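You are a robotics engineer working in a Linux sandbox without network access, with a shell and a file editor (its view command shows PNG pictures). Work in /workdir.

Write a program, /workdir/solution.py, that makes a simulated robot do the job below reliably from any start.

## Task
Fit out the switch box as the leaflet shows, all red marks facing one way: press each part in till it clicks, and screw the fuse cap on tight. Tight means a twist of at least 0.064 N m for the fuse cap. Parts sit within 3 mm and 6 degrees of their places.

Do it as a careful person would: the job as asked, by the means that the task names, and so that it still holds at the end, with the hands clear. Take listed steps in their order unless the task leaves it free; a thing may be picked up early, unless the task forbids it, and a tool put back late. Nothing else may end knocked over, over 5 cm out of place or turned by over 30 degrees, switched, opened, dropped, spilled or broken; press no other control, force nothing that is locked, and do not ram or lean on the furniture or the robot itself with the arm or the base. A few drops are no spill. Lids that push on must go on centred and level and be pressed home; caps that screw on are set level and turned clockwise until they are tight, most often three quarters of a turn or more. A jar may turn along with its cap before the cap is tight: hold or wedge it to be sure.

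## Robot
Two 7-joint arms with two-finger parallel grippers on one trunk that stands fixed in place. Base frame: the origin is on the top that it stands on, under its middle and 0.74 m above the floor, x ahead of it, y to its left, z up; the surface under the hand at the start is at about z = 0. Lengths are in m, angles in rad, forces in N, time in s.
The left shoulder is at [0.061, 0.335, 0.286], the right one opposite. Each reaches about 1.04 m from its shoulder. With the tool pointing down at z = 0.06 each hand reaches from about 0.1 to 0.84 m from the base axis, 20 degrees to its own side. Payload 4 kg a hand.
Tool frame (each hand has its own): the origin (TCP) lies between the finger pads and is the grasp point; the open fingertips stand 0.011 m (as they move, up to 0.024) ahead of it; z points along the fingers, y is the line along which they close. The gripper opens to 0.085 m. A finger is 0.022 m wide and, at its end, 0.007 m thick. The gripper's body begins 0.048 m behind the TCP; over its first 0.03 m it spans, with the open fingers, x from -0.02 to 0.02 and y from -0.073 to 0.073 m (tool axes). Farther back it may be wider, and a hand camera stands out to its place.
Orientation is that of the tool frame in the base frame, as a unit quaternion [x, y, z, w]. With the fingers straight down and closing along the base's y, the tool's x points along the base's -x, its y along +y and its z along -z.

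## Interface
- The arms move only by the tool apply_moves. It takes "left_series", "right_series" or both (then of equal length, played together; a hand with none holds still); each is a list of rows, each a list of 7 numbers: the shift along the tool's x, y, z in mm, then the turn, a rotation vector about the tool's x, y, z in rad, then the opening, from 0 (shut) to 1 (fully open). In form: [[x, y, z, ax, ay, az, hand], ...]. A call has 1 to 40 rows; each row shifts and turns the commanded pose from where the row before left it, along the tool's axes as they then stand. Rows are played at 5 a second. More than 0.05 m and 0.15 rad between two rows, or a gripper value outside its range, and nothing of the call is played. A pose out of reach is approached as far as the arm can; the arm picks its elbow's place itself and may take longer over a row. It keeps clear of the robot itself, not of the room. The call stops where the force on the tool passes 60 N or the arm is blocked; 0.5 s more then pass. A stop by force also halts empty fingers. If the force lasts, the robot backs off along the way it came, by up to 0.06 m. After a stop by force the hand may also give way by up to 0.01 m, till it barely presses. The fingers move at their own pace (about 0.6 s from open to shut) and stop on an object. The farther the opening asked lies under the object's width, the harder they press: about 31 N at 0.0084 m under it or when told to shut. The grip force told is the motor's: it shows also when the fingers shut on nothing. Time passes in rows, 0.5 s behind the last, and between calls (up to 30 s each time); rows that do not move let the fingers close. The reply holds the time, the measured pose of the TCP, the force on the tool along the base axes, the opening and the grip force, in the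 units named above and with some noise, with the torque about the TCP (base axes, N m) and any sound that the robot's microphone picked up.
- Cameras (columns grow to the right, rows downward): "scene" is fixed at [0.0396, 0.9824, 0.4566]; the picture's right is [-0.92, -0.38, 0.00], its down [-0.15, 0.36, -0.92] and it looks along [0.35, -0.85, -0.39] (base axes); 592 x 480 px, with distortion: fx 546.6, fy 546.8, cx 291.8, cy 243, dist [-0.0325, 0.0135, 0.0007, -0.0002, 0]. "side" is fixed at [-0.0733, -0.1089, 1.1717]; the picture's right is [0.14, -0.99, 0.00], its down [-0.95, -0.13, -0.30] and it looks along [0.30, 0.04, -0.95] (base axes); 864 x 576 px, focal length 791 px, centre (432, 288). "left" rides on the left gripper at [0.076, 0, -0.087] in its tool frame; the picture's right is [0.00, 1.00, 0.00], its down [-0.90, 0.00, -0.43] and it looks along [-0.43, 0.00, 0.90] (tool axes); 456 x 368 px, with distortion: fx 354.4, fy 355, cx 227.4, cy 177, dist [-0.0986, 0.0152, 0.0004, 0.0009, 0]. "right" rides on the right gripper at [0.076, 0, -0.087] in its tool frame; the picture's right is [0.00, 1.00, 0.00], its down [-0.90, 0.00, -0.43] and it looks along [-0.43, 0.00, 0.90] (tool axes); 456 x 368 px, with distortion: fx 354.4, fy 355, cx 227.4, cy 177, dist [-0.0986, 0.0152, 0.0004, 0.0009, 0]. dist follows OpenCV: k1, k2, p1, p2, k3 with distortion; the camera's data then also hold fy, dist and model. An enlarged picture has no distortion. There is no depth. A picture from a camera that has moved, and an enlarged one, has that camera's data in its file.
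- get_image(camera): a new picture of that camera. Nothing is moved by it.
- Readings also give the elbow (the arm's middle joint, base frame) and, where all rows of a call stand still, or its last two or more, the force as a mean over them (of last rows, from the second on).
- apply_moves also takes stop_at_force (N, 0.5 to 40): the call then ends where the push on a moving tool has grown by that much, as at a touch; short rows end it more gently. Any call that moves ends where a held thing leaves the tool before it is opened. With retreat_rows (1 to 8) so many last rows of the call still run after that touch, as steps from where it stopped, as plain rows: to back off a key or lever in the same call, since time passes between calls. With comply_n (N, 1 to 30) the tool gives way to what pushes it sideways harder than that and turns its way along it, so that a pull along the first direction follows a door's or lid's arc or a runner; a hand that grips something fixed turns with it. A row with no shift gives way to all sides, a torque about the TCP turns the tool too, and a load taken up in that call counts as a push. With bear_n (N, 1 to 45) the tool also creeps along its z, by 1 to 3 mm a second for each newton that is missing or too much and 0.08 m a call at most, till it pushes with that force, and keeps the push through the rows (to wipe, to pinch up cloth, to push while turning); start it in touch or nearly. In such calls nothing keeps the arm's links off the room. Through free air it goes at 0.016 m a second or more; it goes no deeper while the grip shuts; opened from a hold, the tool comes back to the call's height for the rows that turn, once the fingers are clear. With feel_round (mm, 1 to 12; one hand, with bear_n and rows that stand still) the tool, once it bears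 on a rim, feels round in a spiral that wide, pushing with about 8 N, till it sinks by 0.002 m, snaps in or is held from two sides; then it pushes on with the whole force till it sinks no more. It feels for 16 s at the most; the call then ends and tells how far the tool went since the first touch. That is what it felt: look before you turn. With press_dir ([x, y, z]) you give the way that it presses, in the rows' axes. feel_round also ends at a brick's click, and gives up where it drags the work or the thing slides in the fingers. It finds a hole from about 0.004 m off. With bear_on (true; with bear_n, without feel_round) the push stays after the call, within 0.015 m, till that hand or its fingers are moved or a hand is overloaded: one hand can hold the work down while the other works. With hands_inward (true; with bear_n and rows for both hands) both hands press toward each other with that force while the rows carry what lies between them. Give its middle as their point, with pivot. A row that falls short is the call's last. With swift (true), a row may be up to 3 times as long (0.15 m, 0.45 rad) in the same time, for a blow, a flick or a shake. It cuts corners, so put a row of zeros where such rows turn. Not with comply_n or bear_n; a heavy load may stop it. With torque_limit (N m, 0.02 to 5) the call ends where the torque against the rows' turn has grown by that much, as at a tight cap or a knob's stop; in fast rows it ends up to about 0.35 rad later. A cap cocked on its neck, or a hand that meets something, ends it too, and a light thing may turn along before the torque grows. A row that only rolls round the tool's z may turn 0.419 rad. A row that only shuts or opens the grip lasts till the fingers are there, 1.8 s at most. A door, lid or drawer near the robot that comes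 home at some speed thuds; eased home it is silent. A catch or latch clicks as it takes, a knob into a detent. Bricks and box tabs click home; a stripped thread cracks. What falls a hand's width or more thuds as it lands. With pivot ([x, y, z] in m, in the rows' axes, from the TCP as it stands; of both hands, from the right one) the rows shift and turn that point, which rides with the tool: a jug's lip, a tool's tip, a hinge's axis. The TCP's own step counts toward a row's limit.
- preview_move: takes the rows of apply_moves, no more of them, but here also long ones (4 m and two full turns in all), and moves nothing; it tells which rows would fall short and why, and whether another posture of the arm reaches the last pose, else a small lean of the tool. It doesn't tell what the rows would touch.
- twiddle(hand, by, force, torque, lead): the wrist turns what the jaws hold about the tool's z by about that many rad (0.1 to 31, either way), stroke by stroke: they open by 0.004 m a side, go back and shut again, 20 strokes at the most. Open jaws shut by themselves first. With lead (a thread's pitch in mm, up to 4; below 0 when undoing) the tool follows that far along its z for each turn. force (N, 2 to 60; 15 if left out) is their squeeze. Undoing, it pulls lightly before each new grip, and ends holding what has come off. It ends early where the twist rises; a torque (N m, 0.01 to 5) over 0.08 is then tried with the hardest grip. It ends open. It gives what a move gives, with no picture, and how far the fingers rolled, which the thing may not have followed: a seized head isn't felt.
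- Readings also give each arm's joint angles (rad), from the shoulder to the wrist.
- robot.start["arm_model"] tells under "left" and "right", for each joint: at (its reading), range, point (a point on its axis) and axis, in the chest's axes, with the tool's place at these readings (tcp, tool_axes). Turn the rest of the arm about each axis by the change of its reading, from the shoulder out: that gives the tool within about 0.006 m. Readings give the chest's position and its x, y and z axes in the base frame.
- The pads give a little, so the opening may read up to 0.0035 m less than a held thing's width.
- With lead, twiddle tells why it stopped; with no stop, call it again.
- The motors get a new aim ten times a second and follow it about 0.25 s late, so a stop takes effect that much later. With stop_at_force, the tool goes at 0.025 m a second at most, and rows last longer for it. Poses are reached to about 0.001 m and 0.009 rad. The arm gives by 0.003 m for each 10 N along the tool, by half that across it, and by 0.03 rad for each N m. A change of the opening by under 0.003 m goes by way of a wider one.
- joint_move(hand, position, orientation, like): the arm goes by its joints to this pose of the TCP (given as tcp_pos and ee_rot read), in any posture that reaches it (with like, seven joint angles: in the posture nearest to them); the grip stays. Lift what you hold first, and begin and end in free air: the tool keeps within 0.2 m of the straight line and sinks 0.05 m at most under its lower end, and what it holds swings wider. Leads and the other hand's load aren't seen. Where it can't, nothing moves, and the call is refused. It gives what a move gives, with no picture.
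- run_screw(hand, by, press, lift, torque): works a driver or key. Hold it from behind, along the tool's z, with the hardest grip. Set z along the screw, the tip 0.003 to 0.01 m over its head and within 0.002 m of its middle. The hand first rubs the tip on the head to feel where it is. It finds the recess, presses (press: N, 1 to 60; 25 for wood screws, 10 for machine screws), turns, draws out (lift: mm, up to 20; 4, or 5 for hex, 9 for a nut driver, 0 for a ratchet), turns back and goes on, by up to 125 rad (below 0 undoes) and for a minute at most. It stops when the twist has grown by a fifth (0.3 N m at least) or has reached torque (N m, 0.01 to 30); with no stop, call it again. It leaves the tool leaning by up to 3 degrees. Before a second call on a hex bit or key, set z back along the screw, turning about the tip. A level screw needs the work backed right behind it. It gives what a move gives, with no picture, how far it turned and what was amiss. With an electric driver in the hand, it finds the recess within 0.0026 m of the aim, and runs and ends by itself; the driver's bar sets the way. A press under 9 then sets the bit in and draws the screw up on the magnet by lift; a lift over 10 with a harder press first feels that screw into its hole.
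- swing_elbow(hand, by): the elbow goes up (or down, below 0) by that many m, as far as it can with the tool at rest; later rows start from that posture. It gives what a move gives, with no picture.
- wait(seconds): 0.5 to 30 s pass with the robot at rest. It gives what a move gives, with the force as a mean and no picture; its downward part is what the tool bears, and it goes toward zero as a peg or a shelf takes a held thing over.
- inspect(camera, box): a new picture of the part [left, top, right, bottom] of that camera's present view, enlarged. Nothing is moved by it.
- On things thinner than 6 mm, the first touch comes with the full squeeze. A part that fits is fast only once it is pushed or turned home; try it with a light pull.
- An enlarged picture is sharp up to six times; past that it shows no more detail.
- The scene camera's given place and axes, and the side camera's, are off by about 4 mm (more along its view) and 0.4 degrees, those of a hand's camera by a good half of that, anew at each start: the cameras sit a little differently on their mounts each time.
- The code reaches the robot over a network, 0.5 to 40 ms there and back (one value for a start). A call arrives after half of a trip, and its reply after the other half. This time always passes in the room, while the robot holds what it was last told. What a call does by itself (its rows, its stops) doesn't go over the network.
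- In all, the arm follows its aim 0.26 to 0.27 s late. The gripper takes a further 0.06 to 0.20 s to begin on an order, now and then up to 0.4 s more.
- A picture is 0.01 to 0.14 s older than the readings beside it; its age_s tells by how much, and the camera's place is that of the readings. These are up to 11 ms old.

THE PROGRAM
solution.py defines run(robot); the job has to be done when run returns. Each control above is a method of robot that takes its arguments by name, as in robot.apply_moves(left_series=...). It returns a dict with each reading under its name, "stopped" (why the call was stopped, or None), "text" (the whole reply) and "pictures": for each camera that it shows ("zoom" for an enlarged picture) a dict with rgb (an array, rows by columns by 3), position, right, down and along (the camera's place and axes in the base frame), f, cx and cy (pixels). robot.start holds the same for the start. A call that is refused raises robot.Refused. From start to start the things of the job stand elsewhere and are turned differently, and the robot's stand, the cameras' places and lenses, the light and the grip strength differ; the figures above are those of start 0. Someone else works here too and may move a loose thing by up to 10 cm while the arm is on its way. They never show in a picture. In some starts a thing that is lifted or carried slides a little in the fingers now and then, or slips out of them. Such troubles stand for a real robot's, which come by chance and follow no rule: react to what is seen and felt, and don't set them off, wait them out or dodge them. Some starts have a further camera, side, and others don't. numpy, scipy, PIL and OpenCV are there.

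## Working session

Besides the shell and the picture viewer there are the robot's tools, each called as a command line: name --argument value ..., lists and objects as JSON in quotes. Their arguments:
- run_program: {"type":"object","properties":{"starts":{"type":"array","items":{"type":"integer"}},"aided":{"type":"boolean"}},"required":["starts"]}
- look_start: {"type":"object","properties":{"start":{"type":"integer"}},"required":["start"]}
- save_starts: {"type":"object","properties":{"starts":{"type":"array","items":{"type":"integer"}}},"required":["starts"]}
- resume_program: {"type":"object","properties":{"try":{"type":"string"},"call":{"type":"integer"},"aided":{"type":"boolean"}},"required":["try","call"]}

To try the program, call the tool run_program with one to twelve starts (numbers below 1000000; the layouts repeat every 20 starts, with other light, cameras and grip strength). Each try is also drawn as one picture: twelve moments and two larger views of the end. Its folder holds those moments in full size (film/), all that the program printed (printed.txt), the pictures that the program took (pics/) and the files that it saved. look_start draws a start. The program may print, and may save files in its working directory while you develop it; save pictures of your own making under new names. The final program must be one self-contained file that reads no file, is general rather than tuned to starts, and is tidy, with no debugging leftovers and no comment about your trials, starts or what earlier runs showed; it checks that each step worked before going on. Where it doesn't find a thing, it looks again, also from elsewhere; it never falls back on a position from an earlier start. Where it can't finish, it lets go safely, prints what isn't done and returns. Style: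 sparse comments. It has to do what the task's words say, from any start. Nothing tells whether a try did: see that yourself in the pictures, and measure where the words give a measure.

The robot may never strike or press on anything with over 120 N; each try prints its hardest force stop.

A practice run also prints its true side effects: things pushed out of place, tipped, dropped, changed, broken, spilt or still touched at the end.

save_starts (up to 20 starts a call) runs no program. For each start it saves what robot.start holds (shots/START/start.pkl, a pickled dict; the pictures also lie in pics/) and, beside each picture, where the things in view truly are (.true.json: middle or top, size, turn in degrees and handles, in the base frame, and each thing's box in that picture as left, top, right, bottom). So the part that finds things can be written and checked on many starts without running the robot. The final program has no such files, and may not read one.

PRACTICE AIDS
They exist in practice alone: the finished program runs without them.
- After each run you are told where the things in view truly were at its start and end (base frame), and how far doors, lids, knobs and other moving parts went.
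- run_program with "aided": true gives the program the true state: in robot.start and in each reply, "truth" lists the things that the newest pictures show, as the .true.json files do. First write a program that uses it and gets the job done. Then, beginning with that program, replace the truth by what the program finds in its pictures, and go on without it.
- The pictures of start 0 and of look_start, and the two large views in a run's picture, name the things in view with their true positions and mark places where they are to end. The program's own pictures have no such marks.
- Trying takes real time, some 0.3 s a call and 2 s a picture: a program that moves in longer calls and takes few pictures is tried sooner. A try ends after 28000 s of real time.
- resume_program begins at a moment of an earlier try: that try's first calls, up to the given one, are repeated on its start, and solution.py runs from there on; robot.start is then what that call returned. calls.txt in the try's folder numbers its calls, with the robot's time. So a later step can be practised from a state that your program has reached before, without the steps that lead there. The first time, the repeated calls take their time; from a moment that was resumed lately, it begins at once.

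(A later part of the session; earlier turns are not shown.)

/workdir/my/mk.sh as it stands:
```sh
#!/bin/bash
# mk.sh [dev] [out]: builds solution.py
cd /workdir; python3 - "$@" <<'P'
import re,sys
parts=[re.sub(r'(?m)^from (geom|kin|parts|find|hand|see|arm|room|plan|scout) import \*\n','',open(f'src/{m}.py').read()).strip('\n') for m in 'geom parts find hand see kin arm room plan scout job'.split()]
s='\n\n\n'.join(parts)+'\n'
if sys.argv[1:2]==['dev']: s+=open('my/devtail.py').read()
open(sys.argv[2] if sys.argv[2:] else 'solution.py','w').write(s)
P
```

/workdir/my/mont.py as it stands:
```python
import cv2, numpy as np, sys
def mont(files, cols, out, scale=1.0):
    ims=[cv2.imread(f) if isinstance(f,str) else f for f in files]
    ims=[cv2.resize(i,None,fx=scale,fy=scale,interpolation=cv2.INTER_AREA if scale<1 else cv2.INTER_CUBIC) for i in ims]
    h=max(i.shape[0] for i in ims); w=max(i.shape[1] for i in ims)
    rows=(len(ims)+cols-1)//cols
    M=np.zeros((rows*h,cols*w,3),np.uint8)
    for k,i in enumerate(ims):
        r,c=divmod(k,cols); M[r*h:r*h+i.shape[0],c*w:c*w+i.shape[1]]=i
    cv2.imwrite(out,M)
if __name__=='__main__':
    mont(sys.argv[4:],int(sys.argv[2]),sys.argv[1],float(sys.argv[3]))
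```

run_program --starts '[1002,1007,1013,1016]' --aided true

```text
start 1002: the program ran to its end; ended at 1324 s after 853 calls; force stops 0; side effects: none; picture: runs/030_start1002/film.png
truly, at the start (base frame, m): switch box middle [0.303, 0.016, 0.021], turned -177.0 degrees; pilot lamp module middle [0.365, 0.483, 0.017], turned 113.0 degrees; narrow switch module middle [0.226, 0.38, 0.021], turned -110.0 degrees; three-pin socket module middle [0.4, 0.402, 0.019], turned 8.0 degrees; fan regulator module middle [0.419, 0.212, 0.025], turned 37.0 degrees; fuse holder module middle [0.276, 0.167, 0.022], turned 137.0 degrees; narrow switch module middle [0.04, 0.239, 0.017], turned -35.0 degrees; two-pin socket module middle [0.017, 0.118, 0.015], turned 113.0 degrees; wide switch module middle [0.405, 0.303, 0.021], turned 81.0 degrees; trim frame middle [0.336, -0.28, 0.016], turned -90.0 degrees; trim frame middle [0.421, -0.28, 0.016], turned -90.0 degrees; regulator knob middle [0.518, -0.427, 0.009], turned 84.0 degrees; fuse cap middle [0.286, -0.447, 0.014], turned 175.0 degrees; three-pin adaptor middle [0.153, -0.018, 0.024], turned -179.0 degrees; plug-in night lamp middle [0.248, -0.543, 0.031], turned -38.0 degrees; switch box leaflet middle [0.579, -0.004, 0.133], turned -90.0 degrees
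truly, at the end (base frame, m): cartridge fuse middle [0.219, 0.196, 0.007], turned -80.0 degrees; switch box middle [0.303, 0.016, 0.021], turned -177.0 degrees; pilot lamp module middle [0.367, -0.016, 0.041], turned 3.0 degrees; narrow switch module middle [0.342, -0.016, 0.041], turned -177.0 degrees; three-pin socket module middle [0.305, -0.018, 0.039], turned -177.0 degrees; fan regulator module middle [0.255, -0.021, 0.045], turned -177.0 degrees; fuse holder module middle [0.363, 0.068, 0.042], turned -177.0 degrees; narrow switch module middle [0.338, 0.067, 0.041], turned -177.0 degrees; two-pin socket module middle [0.301, 0.066, 0.039], turned -177.0 degrees; wide switch module middle [0.251, 0.063, 0.041], turned -177.0 degrees; trim frame middle [0.305, -0.018, 0.047], turned 3.0 degrees; trim frame middle [0.301, 0.066, 0.047], turned -177.0 degrees; regulator knob middle [0.518, -0.427, 0.009], turned 84.0 degrees; fuse cap middle [0.286, -0.448, 0.014], turned 175.0 degrees; three-pin adaptor middle [0.153, -0.018, 0.024], turned -179.0 degrees; plug-in night lamp middle [0.248, -0.543, 0.031], turned -38.0 degrees
Trying again: the three-pin socket did not come up in the grip.
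Trying again: the two-pin socket slipped out of the fingers.
Trying again: the wide switch slipped out of the fingers.
Trying again: the frame slipped out of the fingers.
Trying again: the frame slipped out of the fingers.
Trying again: the frame slipped out of the fingers.
Trying again: the fuse slipped out of the fingers.
Trying again: no way to grip the fuse.
Trying again: no way to grip the fuse.
Trying again: the fuse slipped out of the fingers.
Trying again: no clear way.
Trying again: no clear way.
Trying again: no clear way.
Trying again: no clear way.
Trying again: no clear way.
Trying again: no clear way.
Trying again: no clear way.
Trying again: no clear way.
Trying again: no clear way.
Trying again: no clear way.
Trying again: no clear way.
Trying again: no clear way.
Trying again: no clear way.
Trying again: no clear way.
Trying again: no clear way.
Stopped: too many tries.
Not done: fuse, knob, fuse cap, adaptor, night lamp, tightening the fuse cap.
 853 1324.3 end cpu 175 rss 604 /workdir/runs/030_start1002

start 1007: the program ran to its end; ended at 3603 s after 1998 calls; force stops 0; side effects: none; picture: runs/030_start1007/film.png
truly, at the start (base frame, m): cartridge fuse middle [0.241, -0.24, 0.02], turned -90.0 degrees; switch box middle [0.368, 0.128, 0.021], turned 14.0 degrees; pilot lamp module middle [0.151, 0.204, 0.017], turned 13.0 degrees; narrow switch module middle [0.266, 0.49, 0.021], turned 0.0 degrees; three-pin socket module middle [0.487, 0.418, 0.019], turned 31.0 degrees; fan regulator module middle [0.34, 0.549, 0.025], turned 90.0 degrees; fuse holder module middle [0.652, 0.421, 0.018], turned 90.0 degrees; narrow switch module middle [0.11, 0.506, 0.017], turned 161.0 degrees; two-pin socket module middle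 [0.448, 0.521, 0.019], turned 53.0 degrees; wide switch module middle [0.322, 0.454, 0.021], turned 10.0 degrees; trim frame middle [0.35, -0.134, 0.016], turned -90.0 degrees; trim frame middle [0.435, -0.133, 0.016], turned -90.0 degrees; regulator knob middle [0.159, -0.229, 0.009], turned 3.0 degrees; fuse cap middle [0.568, -0.219, 0.01], turned -144.0 degrees; three-pin adaptor middle [0.111, 0.067, 0.024], turned 43.0 degrees; plug-in night lamp middle [0.158, -0.132, 0.031], turned 23.0 degrees
truly, at the end (base frame, m): switch box middle [0.368, 0.128, 0.021], turned 14.0 degrees; pilot lamp module middle [0.299, 0.146, 0.041], turned -166.0 degrees; narrow switch module middle [0.323, 0.152, 0.041], turned 15.0 degrees; three-pin socket module middle [0.36, 0.161, 0.039], turned 14.0 degrees; fan regulator module middle [0.409, 0.173, 0.045], turned 14.0 degrees; fuse holder module middle [0.319, 0.064, 0.042], turned 14.0 degrees; narrow switch module middle [0.343, 0.071, 0.041], turned 15.0 degrees; two-pin socket module middle [0.38, 0.079, 0.039], turned 14.0 degrees; wide switch module middle [0.429, 0.091, 0.041], turned 14.0 degrees; trim frame middle [0.36, 0.161, 0.047], turned 14.0 degrees; trim frame middle [0.38, 0.079, 0.047], turned 14.0 degrees; regulator knob middle [0.252, -0.093, 0.032], turned 4.0 degrees; fuse cap middle [0.568, -0.219, 0.01], turned -144.0 degrees; three-pin adaptor middle [0.111, 0.067, 0.024], turned 43.0 degrees; plug-in night lamp middle [0.158, -0.132, 0.031], turned 23.0 degrees; blue parts tray middle [0.369, 0.441, 0.008], turned -90.0 degrees
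pped out of the fingers.
Trying again: the three-pin socket slipped out of the fingers.
Trying again: the three-pin socket did not come up in the grip.
Trying again: the fuse holder slipped out of the fingers.
Trying again: the wide switch slipped out of the fingers.
Trying again: the frame slipped out of the fingers.
Trying again: the fuse slipped out of the fingers.
Trying again: the knob slipped out of the fingers.
Trying again: no knob was found.
Trying again: no knob was found.
Trying again: no knob was found.
Trying again: no knob was found.
Trying again: no knob was found.
Trying again: no knob was found.
Trying again: no knob was found.
Trying again: no knob was found.
Trying again: no knob was found.
Trying again: no knob was found.
Trying again: no knob was found.
1999 3603.3 CRASH Traceback (most recent call last):
  File "solution.py", line 2053, in run
    try: _run(REC)
         ~~~~^^^^^
  File "solution.py", line 1950, in run
    stage()
    ~~~~~^^
  File "solution.py", line 1929, in work
    self.persist(self.fit)
    ~~~~~~~~~~~~^^^^^^^^^^
  File "solution.py", line 1918, in persist
    if action(*arguments) is not False:
       ~~~~~~^^^^^^^^^^^^
  File "solution.py", line 1990, in g
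    r = f(*a, **k)
  File "solution.py", line 1891, in fit
    arm = self.fetch(self.todo[0])
  File "solution.py", line 1764, in fetch
    part = self.choose(step.kind)
  File "solution.py", line 1750, in choose
    self.scout.seek(kind)
    ~~~~~~~~~~~~~~~^^^^^^
  File "solution.py", line 1990, in g
    r = f(*a, **k)
  File "solution.py", line 1649, in seek
    self.look_on()
    ~~~~~~~~~~~~^^
  File "solution.py", line 1633, in look_on
    self.scan(self.visit(np.r_[spot[:2].clip(*room.table + [[0.12], [-0.12]]), 0], 0.34))
    ~~~~~~~~~^^^^^^^^^^^^^^^^^^^^^^^^^^^^^^^^^^^^^^^^^^^^^^^^^^^^^^^^^^^^^^^^^^^^^^^^^^^^
  File "solution.py", line 1565, in scan
    room, view = self.room, self.look(arm)
                            ~~~~~~~~~^^^^^
  File "solution.py", line 1357, in look
    view = arm.picture(P, pad)
  File "solution.py", line 970, in picture
    return View(self.robot.inspect(camera=self.hand, box=[int(v) for v in (*low, *high)])['pictures']['zoom'], self.mount, self.gain)
                ~~~~~~~~~~~~~~~~~~^^^^^^^^^^^^^^^^^^^^^^^^^^^^^^^^^^^^^^^^^^^^^^^^^^^^^^^
  File "solution.py", line 1966, in call
    if s.t > LIMIT: raise TimeUp
                    ^^^^^^^^^^^^
<run_path>.TimeUp

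1999 3603.3 end cpu 477 rss 577 /workdir/runs/030_start1007

start 1013: the program ran to its end; ended at 3607 s after 1793 calls; force stops 0; side effects: none; picture: runs/030_start1013/film.png
truly, at the start (base frame, m): cartridge fuse middle [0.276, -0.335, 0.02], turned -90.0 degrees; switch box middle [0.326, 0.037, 0.021], turned 25.0 degrees; pilot lamp module middle [0.378, 0.342, 0.021], turned 10.0 degrees; narrow switch module middle [0.27, 0.271, 0.021], turned -81.0 degrees; three-pin socket module middle [0.502, 0.351, 0.019], turned -92.0 degrees; fan regulator module middle [0.463, 0.445, 0.025], turned -65.0 degrees; fuse holder module middle [0.398, 0.278, 0.022], turned 19.0 degrees; narrow switch module middle [0.143, 0.43, 0.017], turned -39.0 degrees; two-pin socket module middle [0.277, 0.364, 0.019], turned -156.0 degrees; wide switch module middle [0.384, 0.214, 0.021], turned -88.0 degrees; trim frame middle [0.386, -0.23, 0.016], turned -90.0 degrees; trim frame middle [0.471, -0.23, 0.016], turned -90.0 degrees; regulator knob middle [0.585, -0.238, 0.009], turned -115.0 degrees; fuse cap middle [0.281, -0.468, 0.01], turned 33.0 degrees; three-pin adaptor middle [0.213, -0.394, 0.026], turned 98.0 degrees; plug-in night lamp middle [0.49, -0.103, 0.031], turned 175.0 degrees
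truly, at the end (base frame, m): cartridge fuse middle [0.259, -0.35, 0.02], turned -87.0 degrees; switch box middle [0.325, 0.037, 0.021], turned 25.0 degrees; pilot lamp module middle [0.254, 0.042, 0.042], turned 25.0 degrees; narrow switch module middle [0.277, 0.052, 0.042], turned 25.0 degrees; three-pin socket module middle [0.311, 0.068, 0.039], turned 25.0 degrees; fan regulator module middle [0.356, 0.089, 0.045], turned 25.0 degrees; fuse holder module middle [0.347, -0.009, 0.044], turned 96.0 degrees; narrow switch module middle [0.072, 0.265, 0.012], turned 5.0 degrees; two-pin socket module middle [0.22, 0.482, 0.019], turned -136.0 degrees; wide switch module middle [0.37, 0.377, 0.021], turned -70.0 degrees; trim frame middle [0.362, -0.246, 0.016], turned -85.0 degrees; trim frame middle [0.45, -0.236, 0.016], turned -88.0 degrees; regulator knob middle [0.611, -0.342, 0.009], turned -112.0 degrees; fuse cap middle [0.281, -0.468, 0.01], turned 33.0 degrees; three-pin adaptor middle [0.202, -0.402, 0.026], turned 89.0 degrees; plug-in night lamp middle [0.397, -0.145, 0.021], turned -179.0 degrees
Trying again: the narrow switch slipped out of the fingers.
Trying again: no way to grip the narrow switch.
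Trying again: no way to grip the narrow switch.
Trying again: the fuse holder slipped out of the fingers.
Trying again: no fuse holder was found.
Trying again: no fuse holder was found.
Trying again: no fuse holder was found.
Trying again: no fuse holder was found.
Trying again: no fuse holder was found.
Trying again: no fuse holder was found.
Trying again: no fuse holder was found.
Trying again: no fuse holder was found.
Trying again: no fuse holder was found.
1794 3607.0 CRASH Traceback (most recent call last):
  File "solution.py", line 2053, in run
    try: _run(REC)
         ~~~~^^^^^
  File "solution.py", line 1950, in run
    stage()
    ~~~~~^^
  File "solution.py", line 1929, in work
    self.persist(self.fit)
    ~~~~~~~~~~~~^^^^^^^^^^
  File "solution.py", line 1918, in persist
    if action(*arguments) is not False:
       ~~~~~~^^^^^^^^^^^^
  File "solution.py", line 1990, in g
    r = f(*a, **k)
  File "solution.py", line 1891, in fit
    arm = self.fetch(self.todo[0])
  File "solution.py", line 1764, in fetch
    part = self.choose(step.kind)
  File "solution.py", line 1750, in choose
    self.scout.seek(kind)
    ~~~~~~~~~~~~~~~^^^^^^
  File "solution.py", line 1990, in g
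    r = f(*a, **k)
  File "solution.py", line 1649, in seek
    self.look_on()
    ~~~~~~~~~~~~^^
  File "solution.py", line 1626, in look_on
    self.examine(arm, part)
    ~~~~~~~~~~~~^^^^^^^^^^^
  File "solution.py", line 1990, in g
    r = f(*a, **k)
  File "solution.py", line 1585, in examine
    view, framing = self.look(arm, part.corners, 0.02, part), part.kind == 'frame'
                    ~~~~~~~~~^^^^^^^^^^^^^^^^^^^^^^^^^^^^^^^
  File "solution.py", line 1357, in look
    view = arm.picture(P, pad)
  File "solution.py", line 970, in picture
    return View(self.robot.inspect(camera=self.hand, box=[int(v) for v in (*low, *high)])['pictures']['zoom'], self.mount, self.gain)
                ~~~~~~~~~~~~~~~~~~^^^^^^^^^^^^^^^^^^^^^^^^^^^^^^^^^^^^^^^^^^^^^^^^^^^^^^^
  File "solution.py", line 1966, in call
    if s.t > LIMIT: raise TimeUp
                    ^^^^^^^^^^^^
<run_path>.TimeUp

1794 3607.0 end cpu 1184 rss 691 /workdir/runs/030_start1013

start 1016: the program ran to its end; ended at 1167 s after 694 calls; force stops 0; side effects: none; picture: runs/030_start1016/film.png
truly, at the start (base frame, m): cartridge fuse middle [0.276, -0.335, 0.02], turned -90.0 degrees; switch box middle [0.366, 0.037, 0.021], turned 150.0 degrees; pilot lamp module middle [0.441, 0.247, 0.021], turned 51.0 degrees; narrow switch module middle [0.141, 0.302, 0.017], turned -98.0 degrees; three-pin socket module middle [0.493, 0.336, 0.019], turned -65.0 degrees; fan regulator module middle [0.358, 0.463, 0.025], turned 178.0 degrees; fuse holder module middle [0.499, 0.433, 0.022], turned 75.0 degrees; narrow switch module middle [0.345, 0.399, 0.021], turned 175.0 degrees; two-pin socket module middle [0.335, 0.56, 0.015], turned 37.0 degrees; wide switch module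 middle [0.318, 0.309, 0.021], turned 89.0 degrees; trim frame middle [0.386, -0.23, 0.016], turned -90.0 degrees; trim frame middle [0.471, -0.23, 0.016], turned -90.0 degrees; regulator knob middle [0.594, -0.47, 0.009], turned 117.0 degrees; fuse cap middle [0.314, -0.258, 0.014], turned 1.0 degrees; three-pin adaptor middle [0.476, -0.371, 0.028], turned -131.0 degrees; plug-in night lamp middle [0.476, -0.505, 0.031], turned -155.0 degrees
truly, at the end (base frame, m): cartridge fuse middle [0.235, -0.37, 0.007], turned -140.0 degrees; switch box middle [0.366, 0.037, 0.021], turned 150.0 degrees; pilot lamp module middle [0.403, -0.023, 0.041], turned -30.0 degrees; narrow switch module middle [0.424, 0.062, 0.041], turned 150.0 degrees; three-pin socket module middle [0.349, 0.008, 0.039], turned 150.0 degrees; fan regulator module middle [0.306, 0.033, 0.045], turned 150.0 degrees; fuse holder module middle [0.445, 0.049, 0.042], turned -30.0 degrees; narrow switch module middle [0.382, -0.011, 0.041], turned 150.0 degrees; two-pin socket module middle [0.391, 0.081, 0.039], turned -30.0 degrees; wide switch module middle [0.348, 0.106, 0.041], turned 150.0 degrees; trim frame middle [0.349, 0.009, 0.047], turned 150.0 degrees; trim frame middle [0.391, 0.081, 0.047], turned -30.0 degrees; regulator knob middle [0.594, -0.47, 0.009], turned 117.0 degrees; fuse cap middle [0.314, -0.258, 0.014], turned 1.0 degrees; three-pin adaptor middle [0.476, -0.371, 0.028], turned -131.0 degrees; plug-in night lamp middle [0.476, -0.505, 0.031], turned -155.0 degrees
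Trying again: the pilot lamp slipped out of the fingers.
Trying again: the fuse holder slipped out of the fingers.
Trying again: the frame slipped out of the fingers.
A click was not heard at the frame, though all parts were pressed home.
Trying again: the frame slipped out of the fingers.
Trying again: the fuse slipped out of the fingers.
Stopped: too many tries.
Not done: fuse, knob, fuse cap, adaptor, night lamp, tightening the fuse cap.
 694 1167.1 end cpu 174 rss 583 /workdir/runs/030_start1016
```

```bash
cd /workdir; awk '/== fuse$/{f=1} f' runs/030_start1002/log.txt | cut -c1-230 | head -120
```

```text
 479  829.8 == fuse
 479  829.8 plan direct left cost 1.1 lean 8 goal [362.8  68.3  41.6]
 484  846.6 see fuse mid [ 225.7 -386.3   19.8] yaw -89.7 tilt 0.0 fit 0.88 v1 SURE
 484  846.6 examined fuse -> [ 1.   0.2 -0. ] [-0.  0. -0.]
 488  851.9    apply l {'stop_at_force': 5} [ 225.6 -383.4   49.5] F [-0.2, 0.0, -0.3] gap 0.0265 
 490  854.3    apply l {'stop_at_force': 6} [ 226.3 -383.3   61.4] F [0.4, 0.4, -0.2] gap 0.0064 
 491  855.6 pick True gap 6.4
 492  858.1 DROP fuse [ 259.3 -274.2  141.5]
 493  859.0    apply l  [ 259.  -271.4  170.5] F [0.1, 0.0, 0.8] gap 0.0179 heard: thud
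 494  859.9 TROUBLE the fuse slipped out of the fingers
 494  859.9 DOUBT [ 259.  -274.3  140.8]
 494  859.9 == fuse
 495  861.5 visit left [ 292. -276.    0.] 0.34
 497  863.7 visit left [ 284. -368.    0.] 0.34
 499  863.7 see fuse mid [ 239.9 -284.5   11.6] yaw -152.7 tilt 72.8 fit 0.93 v1 
 500  871.8 visit left [ 239.9 -284.5   11.6] 0.25
 501  871.8 see fuse mid [ 239.5 -285.1   11.5] yaw -152.0 tilt 73.0 fit 0.65 v1 
 501  871.8 see fuse mid [ 239.8 -284.7   10.4] yaw -150.7 tilt 73.6 fit 0.81 v2 SURE
 501  871.8 examined fuse -> [ 0.9  0.  -0.3] [-0.   0.9  0.2]
 502  871.8 plan direct None
 502  871.8 plan STAGE None
 502  871.8 plan STAGE None
 502  871.8 plan STAGE None
 502  871.8 DOUBT [ 239.8 -284.7   10.4]
 502  871.8 TROUBLE no way to grip the fuse
 502  871.8 == fuse
 503  890.8 visit left [ 288. -276.    0.] 0.34
 505  890.8 see fuse mid [ 308.1 -470.5   19.1] yaw 7.8 tilt 31.3 fit 0.26 v1 
 506  893.6 visit left [ 168. -276.    0.] 0.34
 508  893.6 see fuse mid [ 241.9 -286.5   15.4] yaw -46.1 tilt 56.0 fit 0.92 v1 
 509  899.5 visit left [ 241.9 -286.5   15.4] 0.25
 510  899.5 see fuse mid [ 254.4 -274.3   19.9] yaw 22.5 tilt 0.0 fit 0.36 v1 
 510  899.5 see fuse mid [ 239.7 -286.2    6.9] yaw 13.4 tilt 81.9 fit 0.88 v2 SURE
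 510  899.5 examined fuse -> [-0.5 -2.1 -1.2] [  6.5 -25.8  -2. ]
 511  899.5 plan direct None
 511  899.5 plan STAGE None
 511  899.5 plan STAGE None
 511  899.5 plan STAGE None
 511  899.5 DOUBT [ 239.7 -286.2    6.9]
 511  899.5 TROUBLE no way to grip the fuse
 511  899.5 == fuse
 512  911.8 visit left [ 292. -280.    0.] 0.34
 514  914.0 visit left [ 280. -372.    0.] 0.34
 516  914.0 see fuse mid [ 239.9 -284.9    9.6] yaw 111.5 tilt 80.7 fit 0.95 v1 
 517  922.0 visit left [ 239.9 -284.9    9.6] 0.25
 518  922.0 see fuse mid [ 239.5 -285.7    8.8] yaw 105.7 tilt 83.7 fit 0.74 v1 
 518  922.0 see fuse mid [ 239.7 -285.3    7.6] yaw 88.9 tilt 88.8 fit 0.91 v2 SURE
 518  922.0 examined fuse -> [-0.2 -0.2 -0. ] [-4.2  7.2 -1. ]
 519  922.0 plan direct None
 519  922.0 plan STAGE None
 519  922.0 plan STAGE left cost 3.9 lean 90 goal [355.9 220.    7. ]
 523  935.4 see fuse mid [ 239.6 -285.4    7.3] yaw 88.2 tilt 88.9 fit 0.83 v1 
 523  935.4 see fuse mid [ 239.7 -285.4    7.3] yaw 86.8 tilt 89.3 fit 0.88 v3 SURE
 523  935.4 examined fuse -> [ 0.1  0.1 -0. ] [-0.1  0.6  0.4]
 527  942.2    apply l {'stop_at_force': 5} [ 241.  -276.    29.4] F [-0.5, 0.2, -0.4] gap 0.0523 
 529  944.5    apply l {'stop_at_force': 6} [ 241.5 -276.8   42.2] F [-0.7, -0.7, 1.1] gap 0.0319 
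 530  945.8 pick True gap 31.9
 530  945.8 PUT fuse [355.9 220.    7. ] yaw 90.0 tilt 90.0
 533  956.6    apply l {'stop_at_force': 2.5} [339.3 228.9  29.8] F [0.8, 0.7, 0.6] gap 0.0319 stopped in row 23 (left hand): the force on the tool changed by as much as was asked; the commanded pose now lies on the row's line, as
 536  960.0 == fuse
 537  961.2 visit left [339.4 219.6   7.7] 0.25
 538  961.2 see fuse mid [338.9 217.   10.5] yaw 51.7 tilt 103.1 fit 0.95 v1 
 538  961.2 examined fuse -> [-7.5  2.4  1. ] [ 2.6 14.3 -0.1]
 540  966.8 visit left [338.9 217.   10.5] 0.25
 541  966.8 see fuse mid [338.8 218.    7.1] yaw 91.6 tilt 89.9 fit 0.88 v1 
 541  966.8 see fuse mid [339.  218.1   7.5] yaw 83.6 tilt 90.7 fit 0.92 v2 SURE
 541  966.8 examined fuse -> [ 7.  -0.8  1.1] [ -2.5 -13.9  -0.5]
 542  966.8 plan direct right cost 5.7 lean 60 goal [362.8  68.3  51.6]
 548  984.1 see fuse mid [339.2 217.9  19.8] yaw 6.0 tilt 0.0 fit 0.74 v1 
 548  984.1 see fuse mid [338.8 217.9   7.8] yaw 91.9 tilt 89.4 fit 0.87 v3 SURE
 548  984.1 examined fuse -> [-0.   0.1  0.2] [-0.  -1.3  0.5]
 552  990.7    apply r {'stop_at_force': 5} [326.3 217.3  32.5] F [0.2, 0.0, 0.6] gap 0.0261 
 554  992.7    apply r {'stop_at_force': 6} [325.9 218.1  45.1] F [-0.1, -0.4, 0.0] gap 0.0059 
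 555  994.0 pick True gap 5.9
 556  995.2    joint r  [313.9 206.9 168.5] F [0.1, 0.2, 0.2] gap 0.0 heard: thud / stopped (right hand): the held thing left the tool; the commanded pose is now the measured one
 556  995.2 TROUBLE the fuse slipped out of the fingers
 556  995.2 DOUBT [326.8 206.7 143.6]
 556  995.2 == fuse
 557  997.7 visit right [302.8  15.8  63.1] 0.32
 558  997.7 box [ 1. -0. -0.] [-0.   0.   0.1] sup 0.72 4400
 559  997.7 see None 
 561 1002.3 visit right [376. 292.   0.] 0.34
 563 1002.3 see fuse mid [218.8 194.   10.5] yaw -118.8 tilt 102.8 fit 0.89 v1 
 564 1006.0 visit right [218.8 194.   10.5] 0.25
 565 1006.0 see fuse mid [218.5 193.8  10.4] yaw -117.8 tilt 102.7 fit 0.95 v1 
 565 1006.0 see fuse mid [218.5 194.1   9.9] yaw -114.3 tilt 101.8 fit 0.93 v2 SURE
 565 1006.0 examined fuse -> [-0.6 -0.6  0.4] [-2.2  0.4 -0.4]
 566 1006.0 plan direct right cost 5.5 lean 60 goal [361.7  68.5  51.6]
 568 1010.0 REFUSED joint_move it found no way there; nothing moved
 568 1010.0 TROUBLE joint_move refused: it found no way there; nothing moved
 570 1012.4 REFUSED joint_move it found no way there; nothing moved
 570 1012.4 TROUBLE joint_move refused: it found no way there; nothing moved
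 572 1013.9 REFUSED joint_move it found no way there; nothing moved
 572 1013.9 TROUBLE joint_move refused: it found no way there; nothing moved
 574 1015.4 REFUSED joint_move it found no way there; nothing moved
 574 1015.4 TROUBLE joint_move refused: it found no way there; nothing moved
 576 1017.6 REFUSED joint_move it found no way there; nothing moved
 576 1017.6 TROUBLE joint_move refused: it found no way there; nothing moved
 578 1019.1 REFUSED joint_move it found no way there; nothing moved
 578 1019.1 TROUBLE joint_move refused: it found no way there; nothing moved
 580 1020.6 REFUSED joint_move it found no way there; nothing moved
 580 1020.6 TROUBLE joint_move refused: it found no way there; nothing moved
 582 1022.9 REFUSED joint_move it found no way there; nothing moved
 582 1022.9 TROUBLE joint_move refused: it found no way there; nothing moved
 584 1024.3 REFUSED joint_move it found no way there; nothing moved
 584 1024.3 TROUBLE joint_move refused: it found no way there; nothing moved
 586 1026.8 REFUSED joint_move it found no way there; nothing moved
 586 1026.8 TROUBLE joint_move refused: it found no way there; nothing moved
 586 1026.8 TROUBLE no clear way
 586 1026.8 == fuse
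 586 1026.8 plan direct right cost 5.6 lean 60 goal [361.7  68.5  51.6]
 587 1026.8 REFUSED joint_move it found no way there; nothing moved
 587 1026.8 TROUBLE joint_move refused: it found no way there; nothing moved
 589 1032.9 REFUSED joint_move it found no way there; nothing moved
 589 1032.9 TROUBLE joint_move refused: it found no way there; nothing moved
 591 1035.9 REFUSED joint_move it found no way there; nothing moved
 591 1035.9 TROUBLE joint_move refused: it found no way there; nothing moved
 593 1037.5 REFUSED joint_move it found no way there; nothing moved
 593 1037.5 TROUBLE joint_move refused: it found no way there; nothing moved
 595 1039.0 REFUSED joint_move it found no way there; nothing moved
```

```bash
cd /workdir; awk '/== fuse$/{f=1} f' runs/030_start1016/log.txt | cut -c1-230 | head -70
```

```text
 529  866.4 == fuse
 529  866.4 plan direct left cost 0.4 lean 8 goal [446.   49.2  41.2]
 532  871.9 see fuse mid [ 276.6 -334.1   19.8] yaw -89.9 tilt 0.0 fit 0.77 v1 
 532  871.9 see fuse mid [ 276.6 -334.5   19.9] yaw -89.9 tilt 0.0 fit 0.76 v2 SURE
 532  871.9 examined fuse -> [ 0.6 -0.8  0. ] [0. 0. 0.]
 536  878.7    apply l {'stop_at_force': 5} [ 276.3 -331.6   49.7] F [0.0, 0.0, -0.6] gap 0.0265 
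 538  880.7    apply l {'stop_at_force': 6} [ 277.2 -331.8   62.7] F [0.2, -0.3, 0.3] gap 0.0063 
 539  882.1 pick True gap 6.3
 540  884.1 DROP fuse [ 278.5 -329.3  140.7]
 541  885.6    apply l  [ 276.5 -331.9  170.9] F [-0.3, -0.7, -0.1] gap 0.018 heard: thud
 542  886.5 TROUBLE the fuse slipped out of the fingers
 542  886.5 DOUBT [ 278.6 -329.4  140.8]
 542  886.5 == fuse
 545  897.3 visit right [ 256. -360.    0.] 0.34
 547  897.3 see fuse mid [ 235.4 -370.1    7.6] yaw 45.7 tilt 92.1 fit 0.85 v1 
 548  902.2 visit right [ 235.4 -370.1    7.6] 0.25
 549  902.2 see fuse mid [ 235.  -370.3    8.1] yaw 36.9 tilt 93.8 fit 0.94 v1 
 549  902.2 see fuse mid [ 235.1 -369.7    7.6] yaw 39.8 tilt 90.5 fit 0.92 v2 SURE
 549  902.2 examined fuse -> [-0.4 -0.   0.5] [-0.1  1.8  0.4]
 550  902.2 plan direct None
 550  902.2 plan STAGE None
 550  902.2 plan STAGE left cost 6.2 lean 75 goal [200.  -24.1   3. ]
 556  929.1 see fuse mid [ 225.4 -360.2   19.9] yaw -10.2 tilt 0.0 fit 0.88 v1 SURE
 556  929.1 examined fuse -> [ 25.3 -12.4  29.2] [-21.4 -87.3 -15. ]
 557  929.1 pick False gap 84.9
 558  930.2 == fuse
 558  930.2 plan direct None
 558  930.2 plan STAGE None
 558  930.2 plan STAGE left cost 6.2 lean 120 goal [200.  -55.3  11.2]
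 562  939.7 see fuse mid [ 236.7 -369.    11. ] yaw 27.9 tilt 104.9 fit 0.93 v1 
 562  939.7 see fuse mid [ 233.8 -370.5    6.7] yaw 43.3 tilt 90.7 fit 0.94 v2 SURE
 562  939.7 examined fuse -> [-29.1   2.3  28.8] [ 4.1 89.2 -4.1]
 563  939.7 pick False gap 84.9
 564  942.5 == fuse
 564  942.5 plan direct None
 564  942.5 plan STAGE None
 564  942.5 plan STAGE left cost 5.1 lean 75 goal [200.  -24.1   3. ]
 568  957.2 see fuse mid [ 230.8 -367.    19.8] yaw 8.6 tilt 0.0 fit 0.86 v1 SURE
 568  957.2 examined fuse -> [29.   0.  20.1] [ -0.4 -89.3   0.3]
 569  957.2 pick False gap 84.9
 570  958.4 == fuse
 570  958.4 plan direct None
 570  958.4 plan STAGE None
 570  958.4 plan STAGE left cost 6.0 lean 120 goal [200.  -55.3  11.2]
 574  967.6 see fuse mid [ 235.7 -369.6   10.2] yaw 59.3 tilt 101.6 fit 0.92 v1 
 574  967.6 see fuse mid [ 233.9 -370.4    7.7] yaw 40.6 tilt 88.9 fit 0.94 v2 SURE
 574  967.6 examined fuse -> [11.2  0.2 27.7] [  0.5 -88.9  -0. ]
 575  967.6 pick False gap 84.9
 576  970.2 == fuse
 576  970.2 plan direct None
 576  970.2 plan STAGE None
 576  970.2 plan STAGE left cost 4.2 lean 105 goal [200.  -55.8   3. ]
 577  970.2 REFUSED joint_move it found no way there; nothing moved
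 577  970.2 TROUBLE joint_move refused: it found no way there; nothing moved
 582  980.9 see fuse mid [ 230.  -365.6   19.9] yaw -19.8 tilt 0.0 fit 0.84 v1 SURE
 582  980.9 examined fuse -> [-27.8  -0.1   9.1] [-0.3 88.9  0.3]
 583  980.9 pick False gap 84.9
 584  982.0 == fuse
 584  982.0 plan direct None
 584  982.0 plan STAGE None
 584  982.0 plan STAGE left cost 6.1 lean 120 goal [200.  -55.3  11.2]
 585  982.0 REFUSED joint_move it found no way there; nothing moved
 585  982.0 TROUBLE joint_move refused: it found no way there; nothing moved
 590  992.5 see fuse mid [ 235.9 -369.9   10.5] yaw 127.7 tilt 102.9 fit 0.91 v1 
 590  992.5 see fuse mid [ 233.9 -370.3    8.1] yaw 40.8 tilt 89.5 fit 0.94 v2 SURE
 590  992.5 examined fuse -> [ 9.7 -0.1 27.5] [ -0.1 -89.5  -0.4]
 591  992.5 pick False gap 84.9
 592  995.3 == fuse
 592  995.3 plan direct None
 592  995.3 plan STAGE None
```

```bash
cd /workdir; awk '/DROP fuse holder/{f=1} f' runs/030_start1013/log.txt | cut -c1-200 | head -60; cat my/rec.py; cat my/replay.py
```

```text
 255  532.0 DROP fuse holder [320.9  40.7 148.8]
 257  534.4 TROUBLE the fuse holder slipped out of the fingers
 257  534.4 DOUBT [321.   40.7 148.5]
 257  534.4 == fuse holder
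 258  536.1 visit right [324.8  36.4  63.1] 0.32
 259  536.1 box [ 0.9 -1.  -0. ] [-0.  -0.  -0.2] sup 0.78 2519
 260  536.1 see None 
 262  539.3 visit right [352. -92.   0.] 0.34
 264  542.6 visit right [300. 216.   0.] 0.34
 266  542.6 see fuse cap mid [221.5 244.8  -0.9] yaw 78.7 tilt 85.5 fit 0.00 v1 
 267  547.1 visit right [ 236. -112.    0.] 0.34
 269  552.2 visit right [464. 220.   0.] 0.34
 271  557.4 visit right [ 192. -156.    0.] 0.34
 273  560.0 visit right [ 72. 108.   0.] 0.34
 275  562.5 visit right [326.   35.9  63. ] 0.32
 276  562.5 box [-0.4 -0.1  0. ] [-0.  -0.  -0.1] sup 0.80 2288
 277  562.5 see fuse holder mid [306.6 -31.9  53.4] yaw 25.7 tilt 144.6 fit 0.63 v1 
 279  568.6 visit right [306.6 -31.9  53.4] 0.25
 280  568.6 see knob mid [313.9 -31.9  43.3] yaw 116.7 tilt 97.9 fit 0.93 v1 
 280  568.6 see None 
 280  568.6 examined fuse holder -> GONE
 282  568.6 see fuse cap mid [ 352.8 -124.7    1.8] yaw -3.9 tilt 95.2 fit 0.05 v1 
 283  568.6 see knob mid [ 276.9 -123.1   10.8] yaw -166.1 tilt 94.9 fit 0.23 v1 
 284  568.6 see fuse cap mid [321.  -70.   24.9] yaw -34.0 tilt 23.6 fit 0.49 v1 
 285  582.4 visit right [321.  -70.   24.9] 0.25
 286  582.4 see fuse holder mid [315.1 -56.5  26.3] yaw 117.5 tilt 119.5 fit 0.56 v1 
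 286  582.4 see None 
 286  582.4 examined fuse cap -> GONE
 289  590.7 visit left [ 64. 500.   0.] 0.34
 292  594.8 visit left [388. 552.   0.] 0.34
 295  599.5 visit right [ 484. -476.    0.] 0.34
 297  601.0 visit right [ 532. -376.    0.] 0.34
 299  601.0 see knob mid [ 519.2 -411.    12.2] yaw 18.8 tilt 0.0 fit 0.22 v1 
 301  607.3 visit right [ 112. -480.    0.] 0.34
 303  607.3 see fuse cap mid [ 222.5 -412.7   17.3] yaw 70.4 tilt 111.4 fit 0.46 v1 
 304  610.5 visit right [ 280. -428.    0.] 0.34
 306  610.5 see knob mid [ 361.9 -420.4    7.7] yaw 3.5 tilt 84.6 fit 0.28 v1 
 307  610.5 see knob mid [ 424.8 -432.8   15.1] yaw -179.4 tilt 88.8 fit 0.14 v1 
 308  614.4 visit right [ 222.5 -412.7   17.3] 0.25
 309  614.4 see fuse cap mid [ 222.  -412.5   17.5] yaw 74.6 tilt 114.3 fit 0.22 v1 
 309  614.4 see fuse cap mid [ 222.5 -412.6   17.7] yaw 69.9 tilt 111.1 fit 0.35 v2 
 309  614.4 examined fuse cap -> GONE
 312  624.0 visit left [624. 472.   0.] 0.34
 315  630.2 visit left [  64. -224.    0.] 0.34
 319  641.4 visit right [  64. -480.    0.] 0.34
 321  643.4 visit right [  64. -412.    0.] 0.34
 323  647.9 visit right [ 624. -232.    0.] 0.34
 326  655.9 visit left [164. 360.   0.] 0.34
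 328  658.2 visit left [232. 556.   0.] 0.34
 331  664.9 visit right [ 624. -480.    0.] 0.34
 334  671.3 visit right [ 64. 280.   0.] 0.34
 336  671.3 see fuse cap mid [213.5 194.3  17.9] yaw -116.8 tilt 129.6 fit 0.26 v1 
 337  677.4 visit right [64. 84.  0.] 0.34
 341  690.5 visit left [624. 556.   0.] 0.34
 344  700.7 visit right [ 624. -300.    0.] 0.34
 346  705.0 visit right [  64. -336.    0.] 0.34
 348  708.1 visit right [ 448. -480.    0.] 0.34
 350  712.4 visit right [524. 184.   0.] 0.34
 353  719.2 visit right [  64. -404.    0.] 0.34
 355  719.2 see narrow switch mid [ 204.4 -370.2   25. ] yaw -171.1 tilt 102.4 fit 0.47 v1 
# rec.py RUN cols scale call...: montage of the pictures of these calls (a-b for ranges) in /tmp/m.png
import sys,pickle,glob,cv2,functools,numpy as np
sys.path.insert(0,'/workdir/my')
from mont import mont
@functools.lru_cache(None)
def rec(run):
    start,calls=pickle.load(open(f'/workdir/runs/{run}/rec.pkl','rb'))
    F=sorted(glob.glob(f'/workdir/runs/{run}/pics/*_zoom.png'),key=lambda f:int(f.split('/')[-1].split('_')[0]))
    N=[i+1 for i,c in enumerate(calls) if c[0]=='inspect']
    return start,calls,dict(zip(N,F))
def pic(run,n):
    _,calls,F=rec(run); return dict(calls[n-1][2]['pictures']['zoom'],rgb=cv2.imread(F[n])[:,:,::-1].copy())
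if __name__=='__main__':
    F=rec(sys.argv[1])[2]; ims=[]
    for a in sys.argv[4:]:
        lo,hi=(map(int,a.split('-')) if '-' in a else (int(a),)*2)
        for n in range(lo,hi+1):
            if n in F:
                im=cv2.imread(F[n]); k=min(1,400/im.shape[0]); im=cv2.resize(im,None,fx=k,fy=k); cv2.putText(im,str(n),(5,25),0,0.8,(0,255,255),2); ims.append(im)
    mont(ims,int(sys.argv[2]),'/tmp/m.png',float(sys.argv[3]))
# replay.py RUN [from-call]: runs the present source against a recorded try, up to the first call that differs
import sys,pickle,subprocess,cv2,numpy as np,glob,os
class Diverged(BaseException): pass
class Replay:
    replay=True
    class Refused(Exception): pass
    def __init__(s,run,loose=False,stop=None):
        s.dir=f'/workdir/runs/{run}'; s.start,s.calls=pickle.load(open(s.dir+'/rec.pkl','rb')); s.files=sorted(glob.glob(s.dir+'/pics/*_zoom.png'),key=lambda f:int(f.split('/')[-1].split('_')[0])); s.k=0; s.i=0; s.loose=loose; s.stop=stop
    def __getattr__(s,name):
        def call(**k):
            if s.i>=len(s.calls) or s.i==s.stop: raise Diverged('end')
            n,kk,r=s.calls[s.i]; s.i+=1
            if n!=name or (name=='joint_move' and np.abs(np.subtract(k['position'],kk['position'])).max()>0.02): raise Diverged(f'call {s.i}: {name} vs {n}')
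            if isinstance(r,str): raise s.Refused(r)
            r=dict(r)
            if name=='inspect':
                p=r['pictures']['zoom']; rgb=cv2.imread(s.files[s.k])[:,:,::-1].copy(); s.k+=1; assert int(rgb.sum())==p['rgb']; r['pictures']={'zoom':dict(p,rgb=rgb)}
            return r
        return call
def program(path=None):
    if not path: path=f'/tmp/dev_{os.getpid()}.py'; subprocess.run(['/workdir/my/mk.sh','dev',path])
    g={'__name__':'sol'}; exec(compile(open(path).read(),path,'exec'),g); return g
def until(run,stop,g=None):
    "replays up to call `stop`; gives the program's globals and the job"
    os.environ['DEV_RUN']=run; g=g or program(); jobs=[]; g['wrap'](g['Job'],'__init__',lambda s,r:jobs.append(s))
    try: g['run'](Replay(run,stop=stop))
    except Diverged as e: print('stopped:',e)
    return g,jobs[0]
if __name__=='__main__':
    g,job=until(sys.argv[1],int(sys.argv[3]) if sys.argv[3:] else None)
    print('\n'.join(l for l in g['LOG'] if int(l[:4])>=int((sys.argv+[0])[2])))
```

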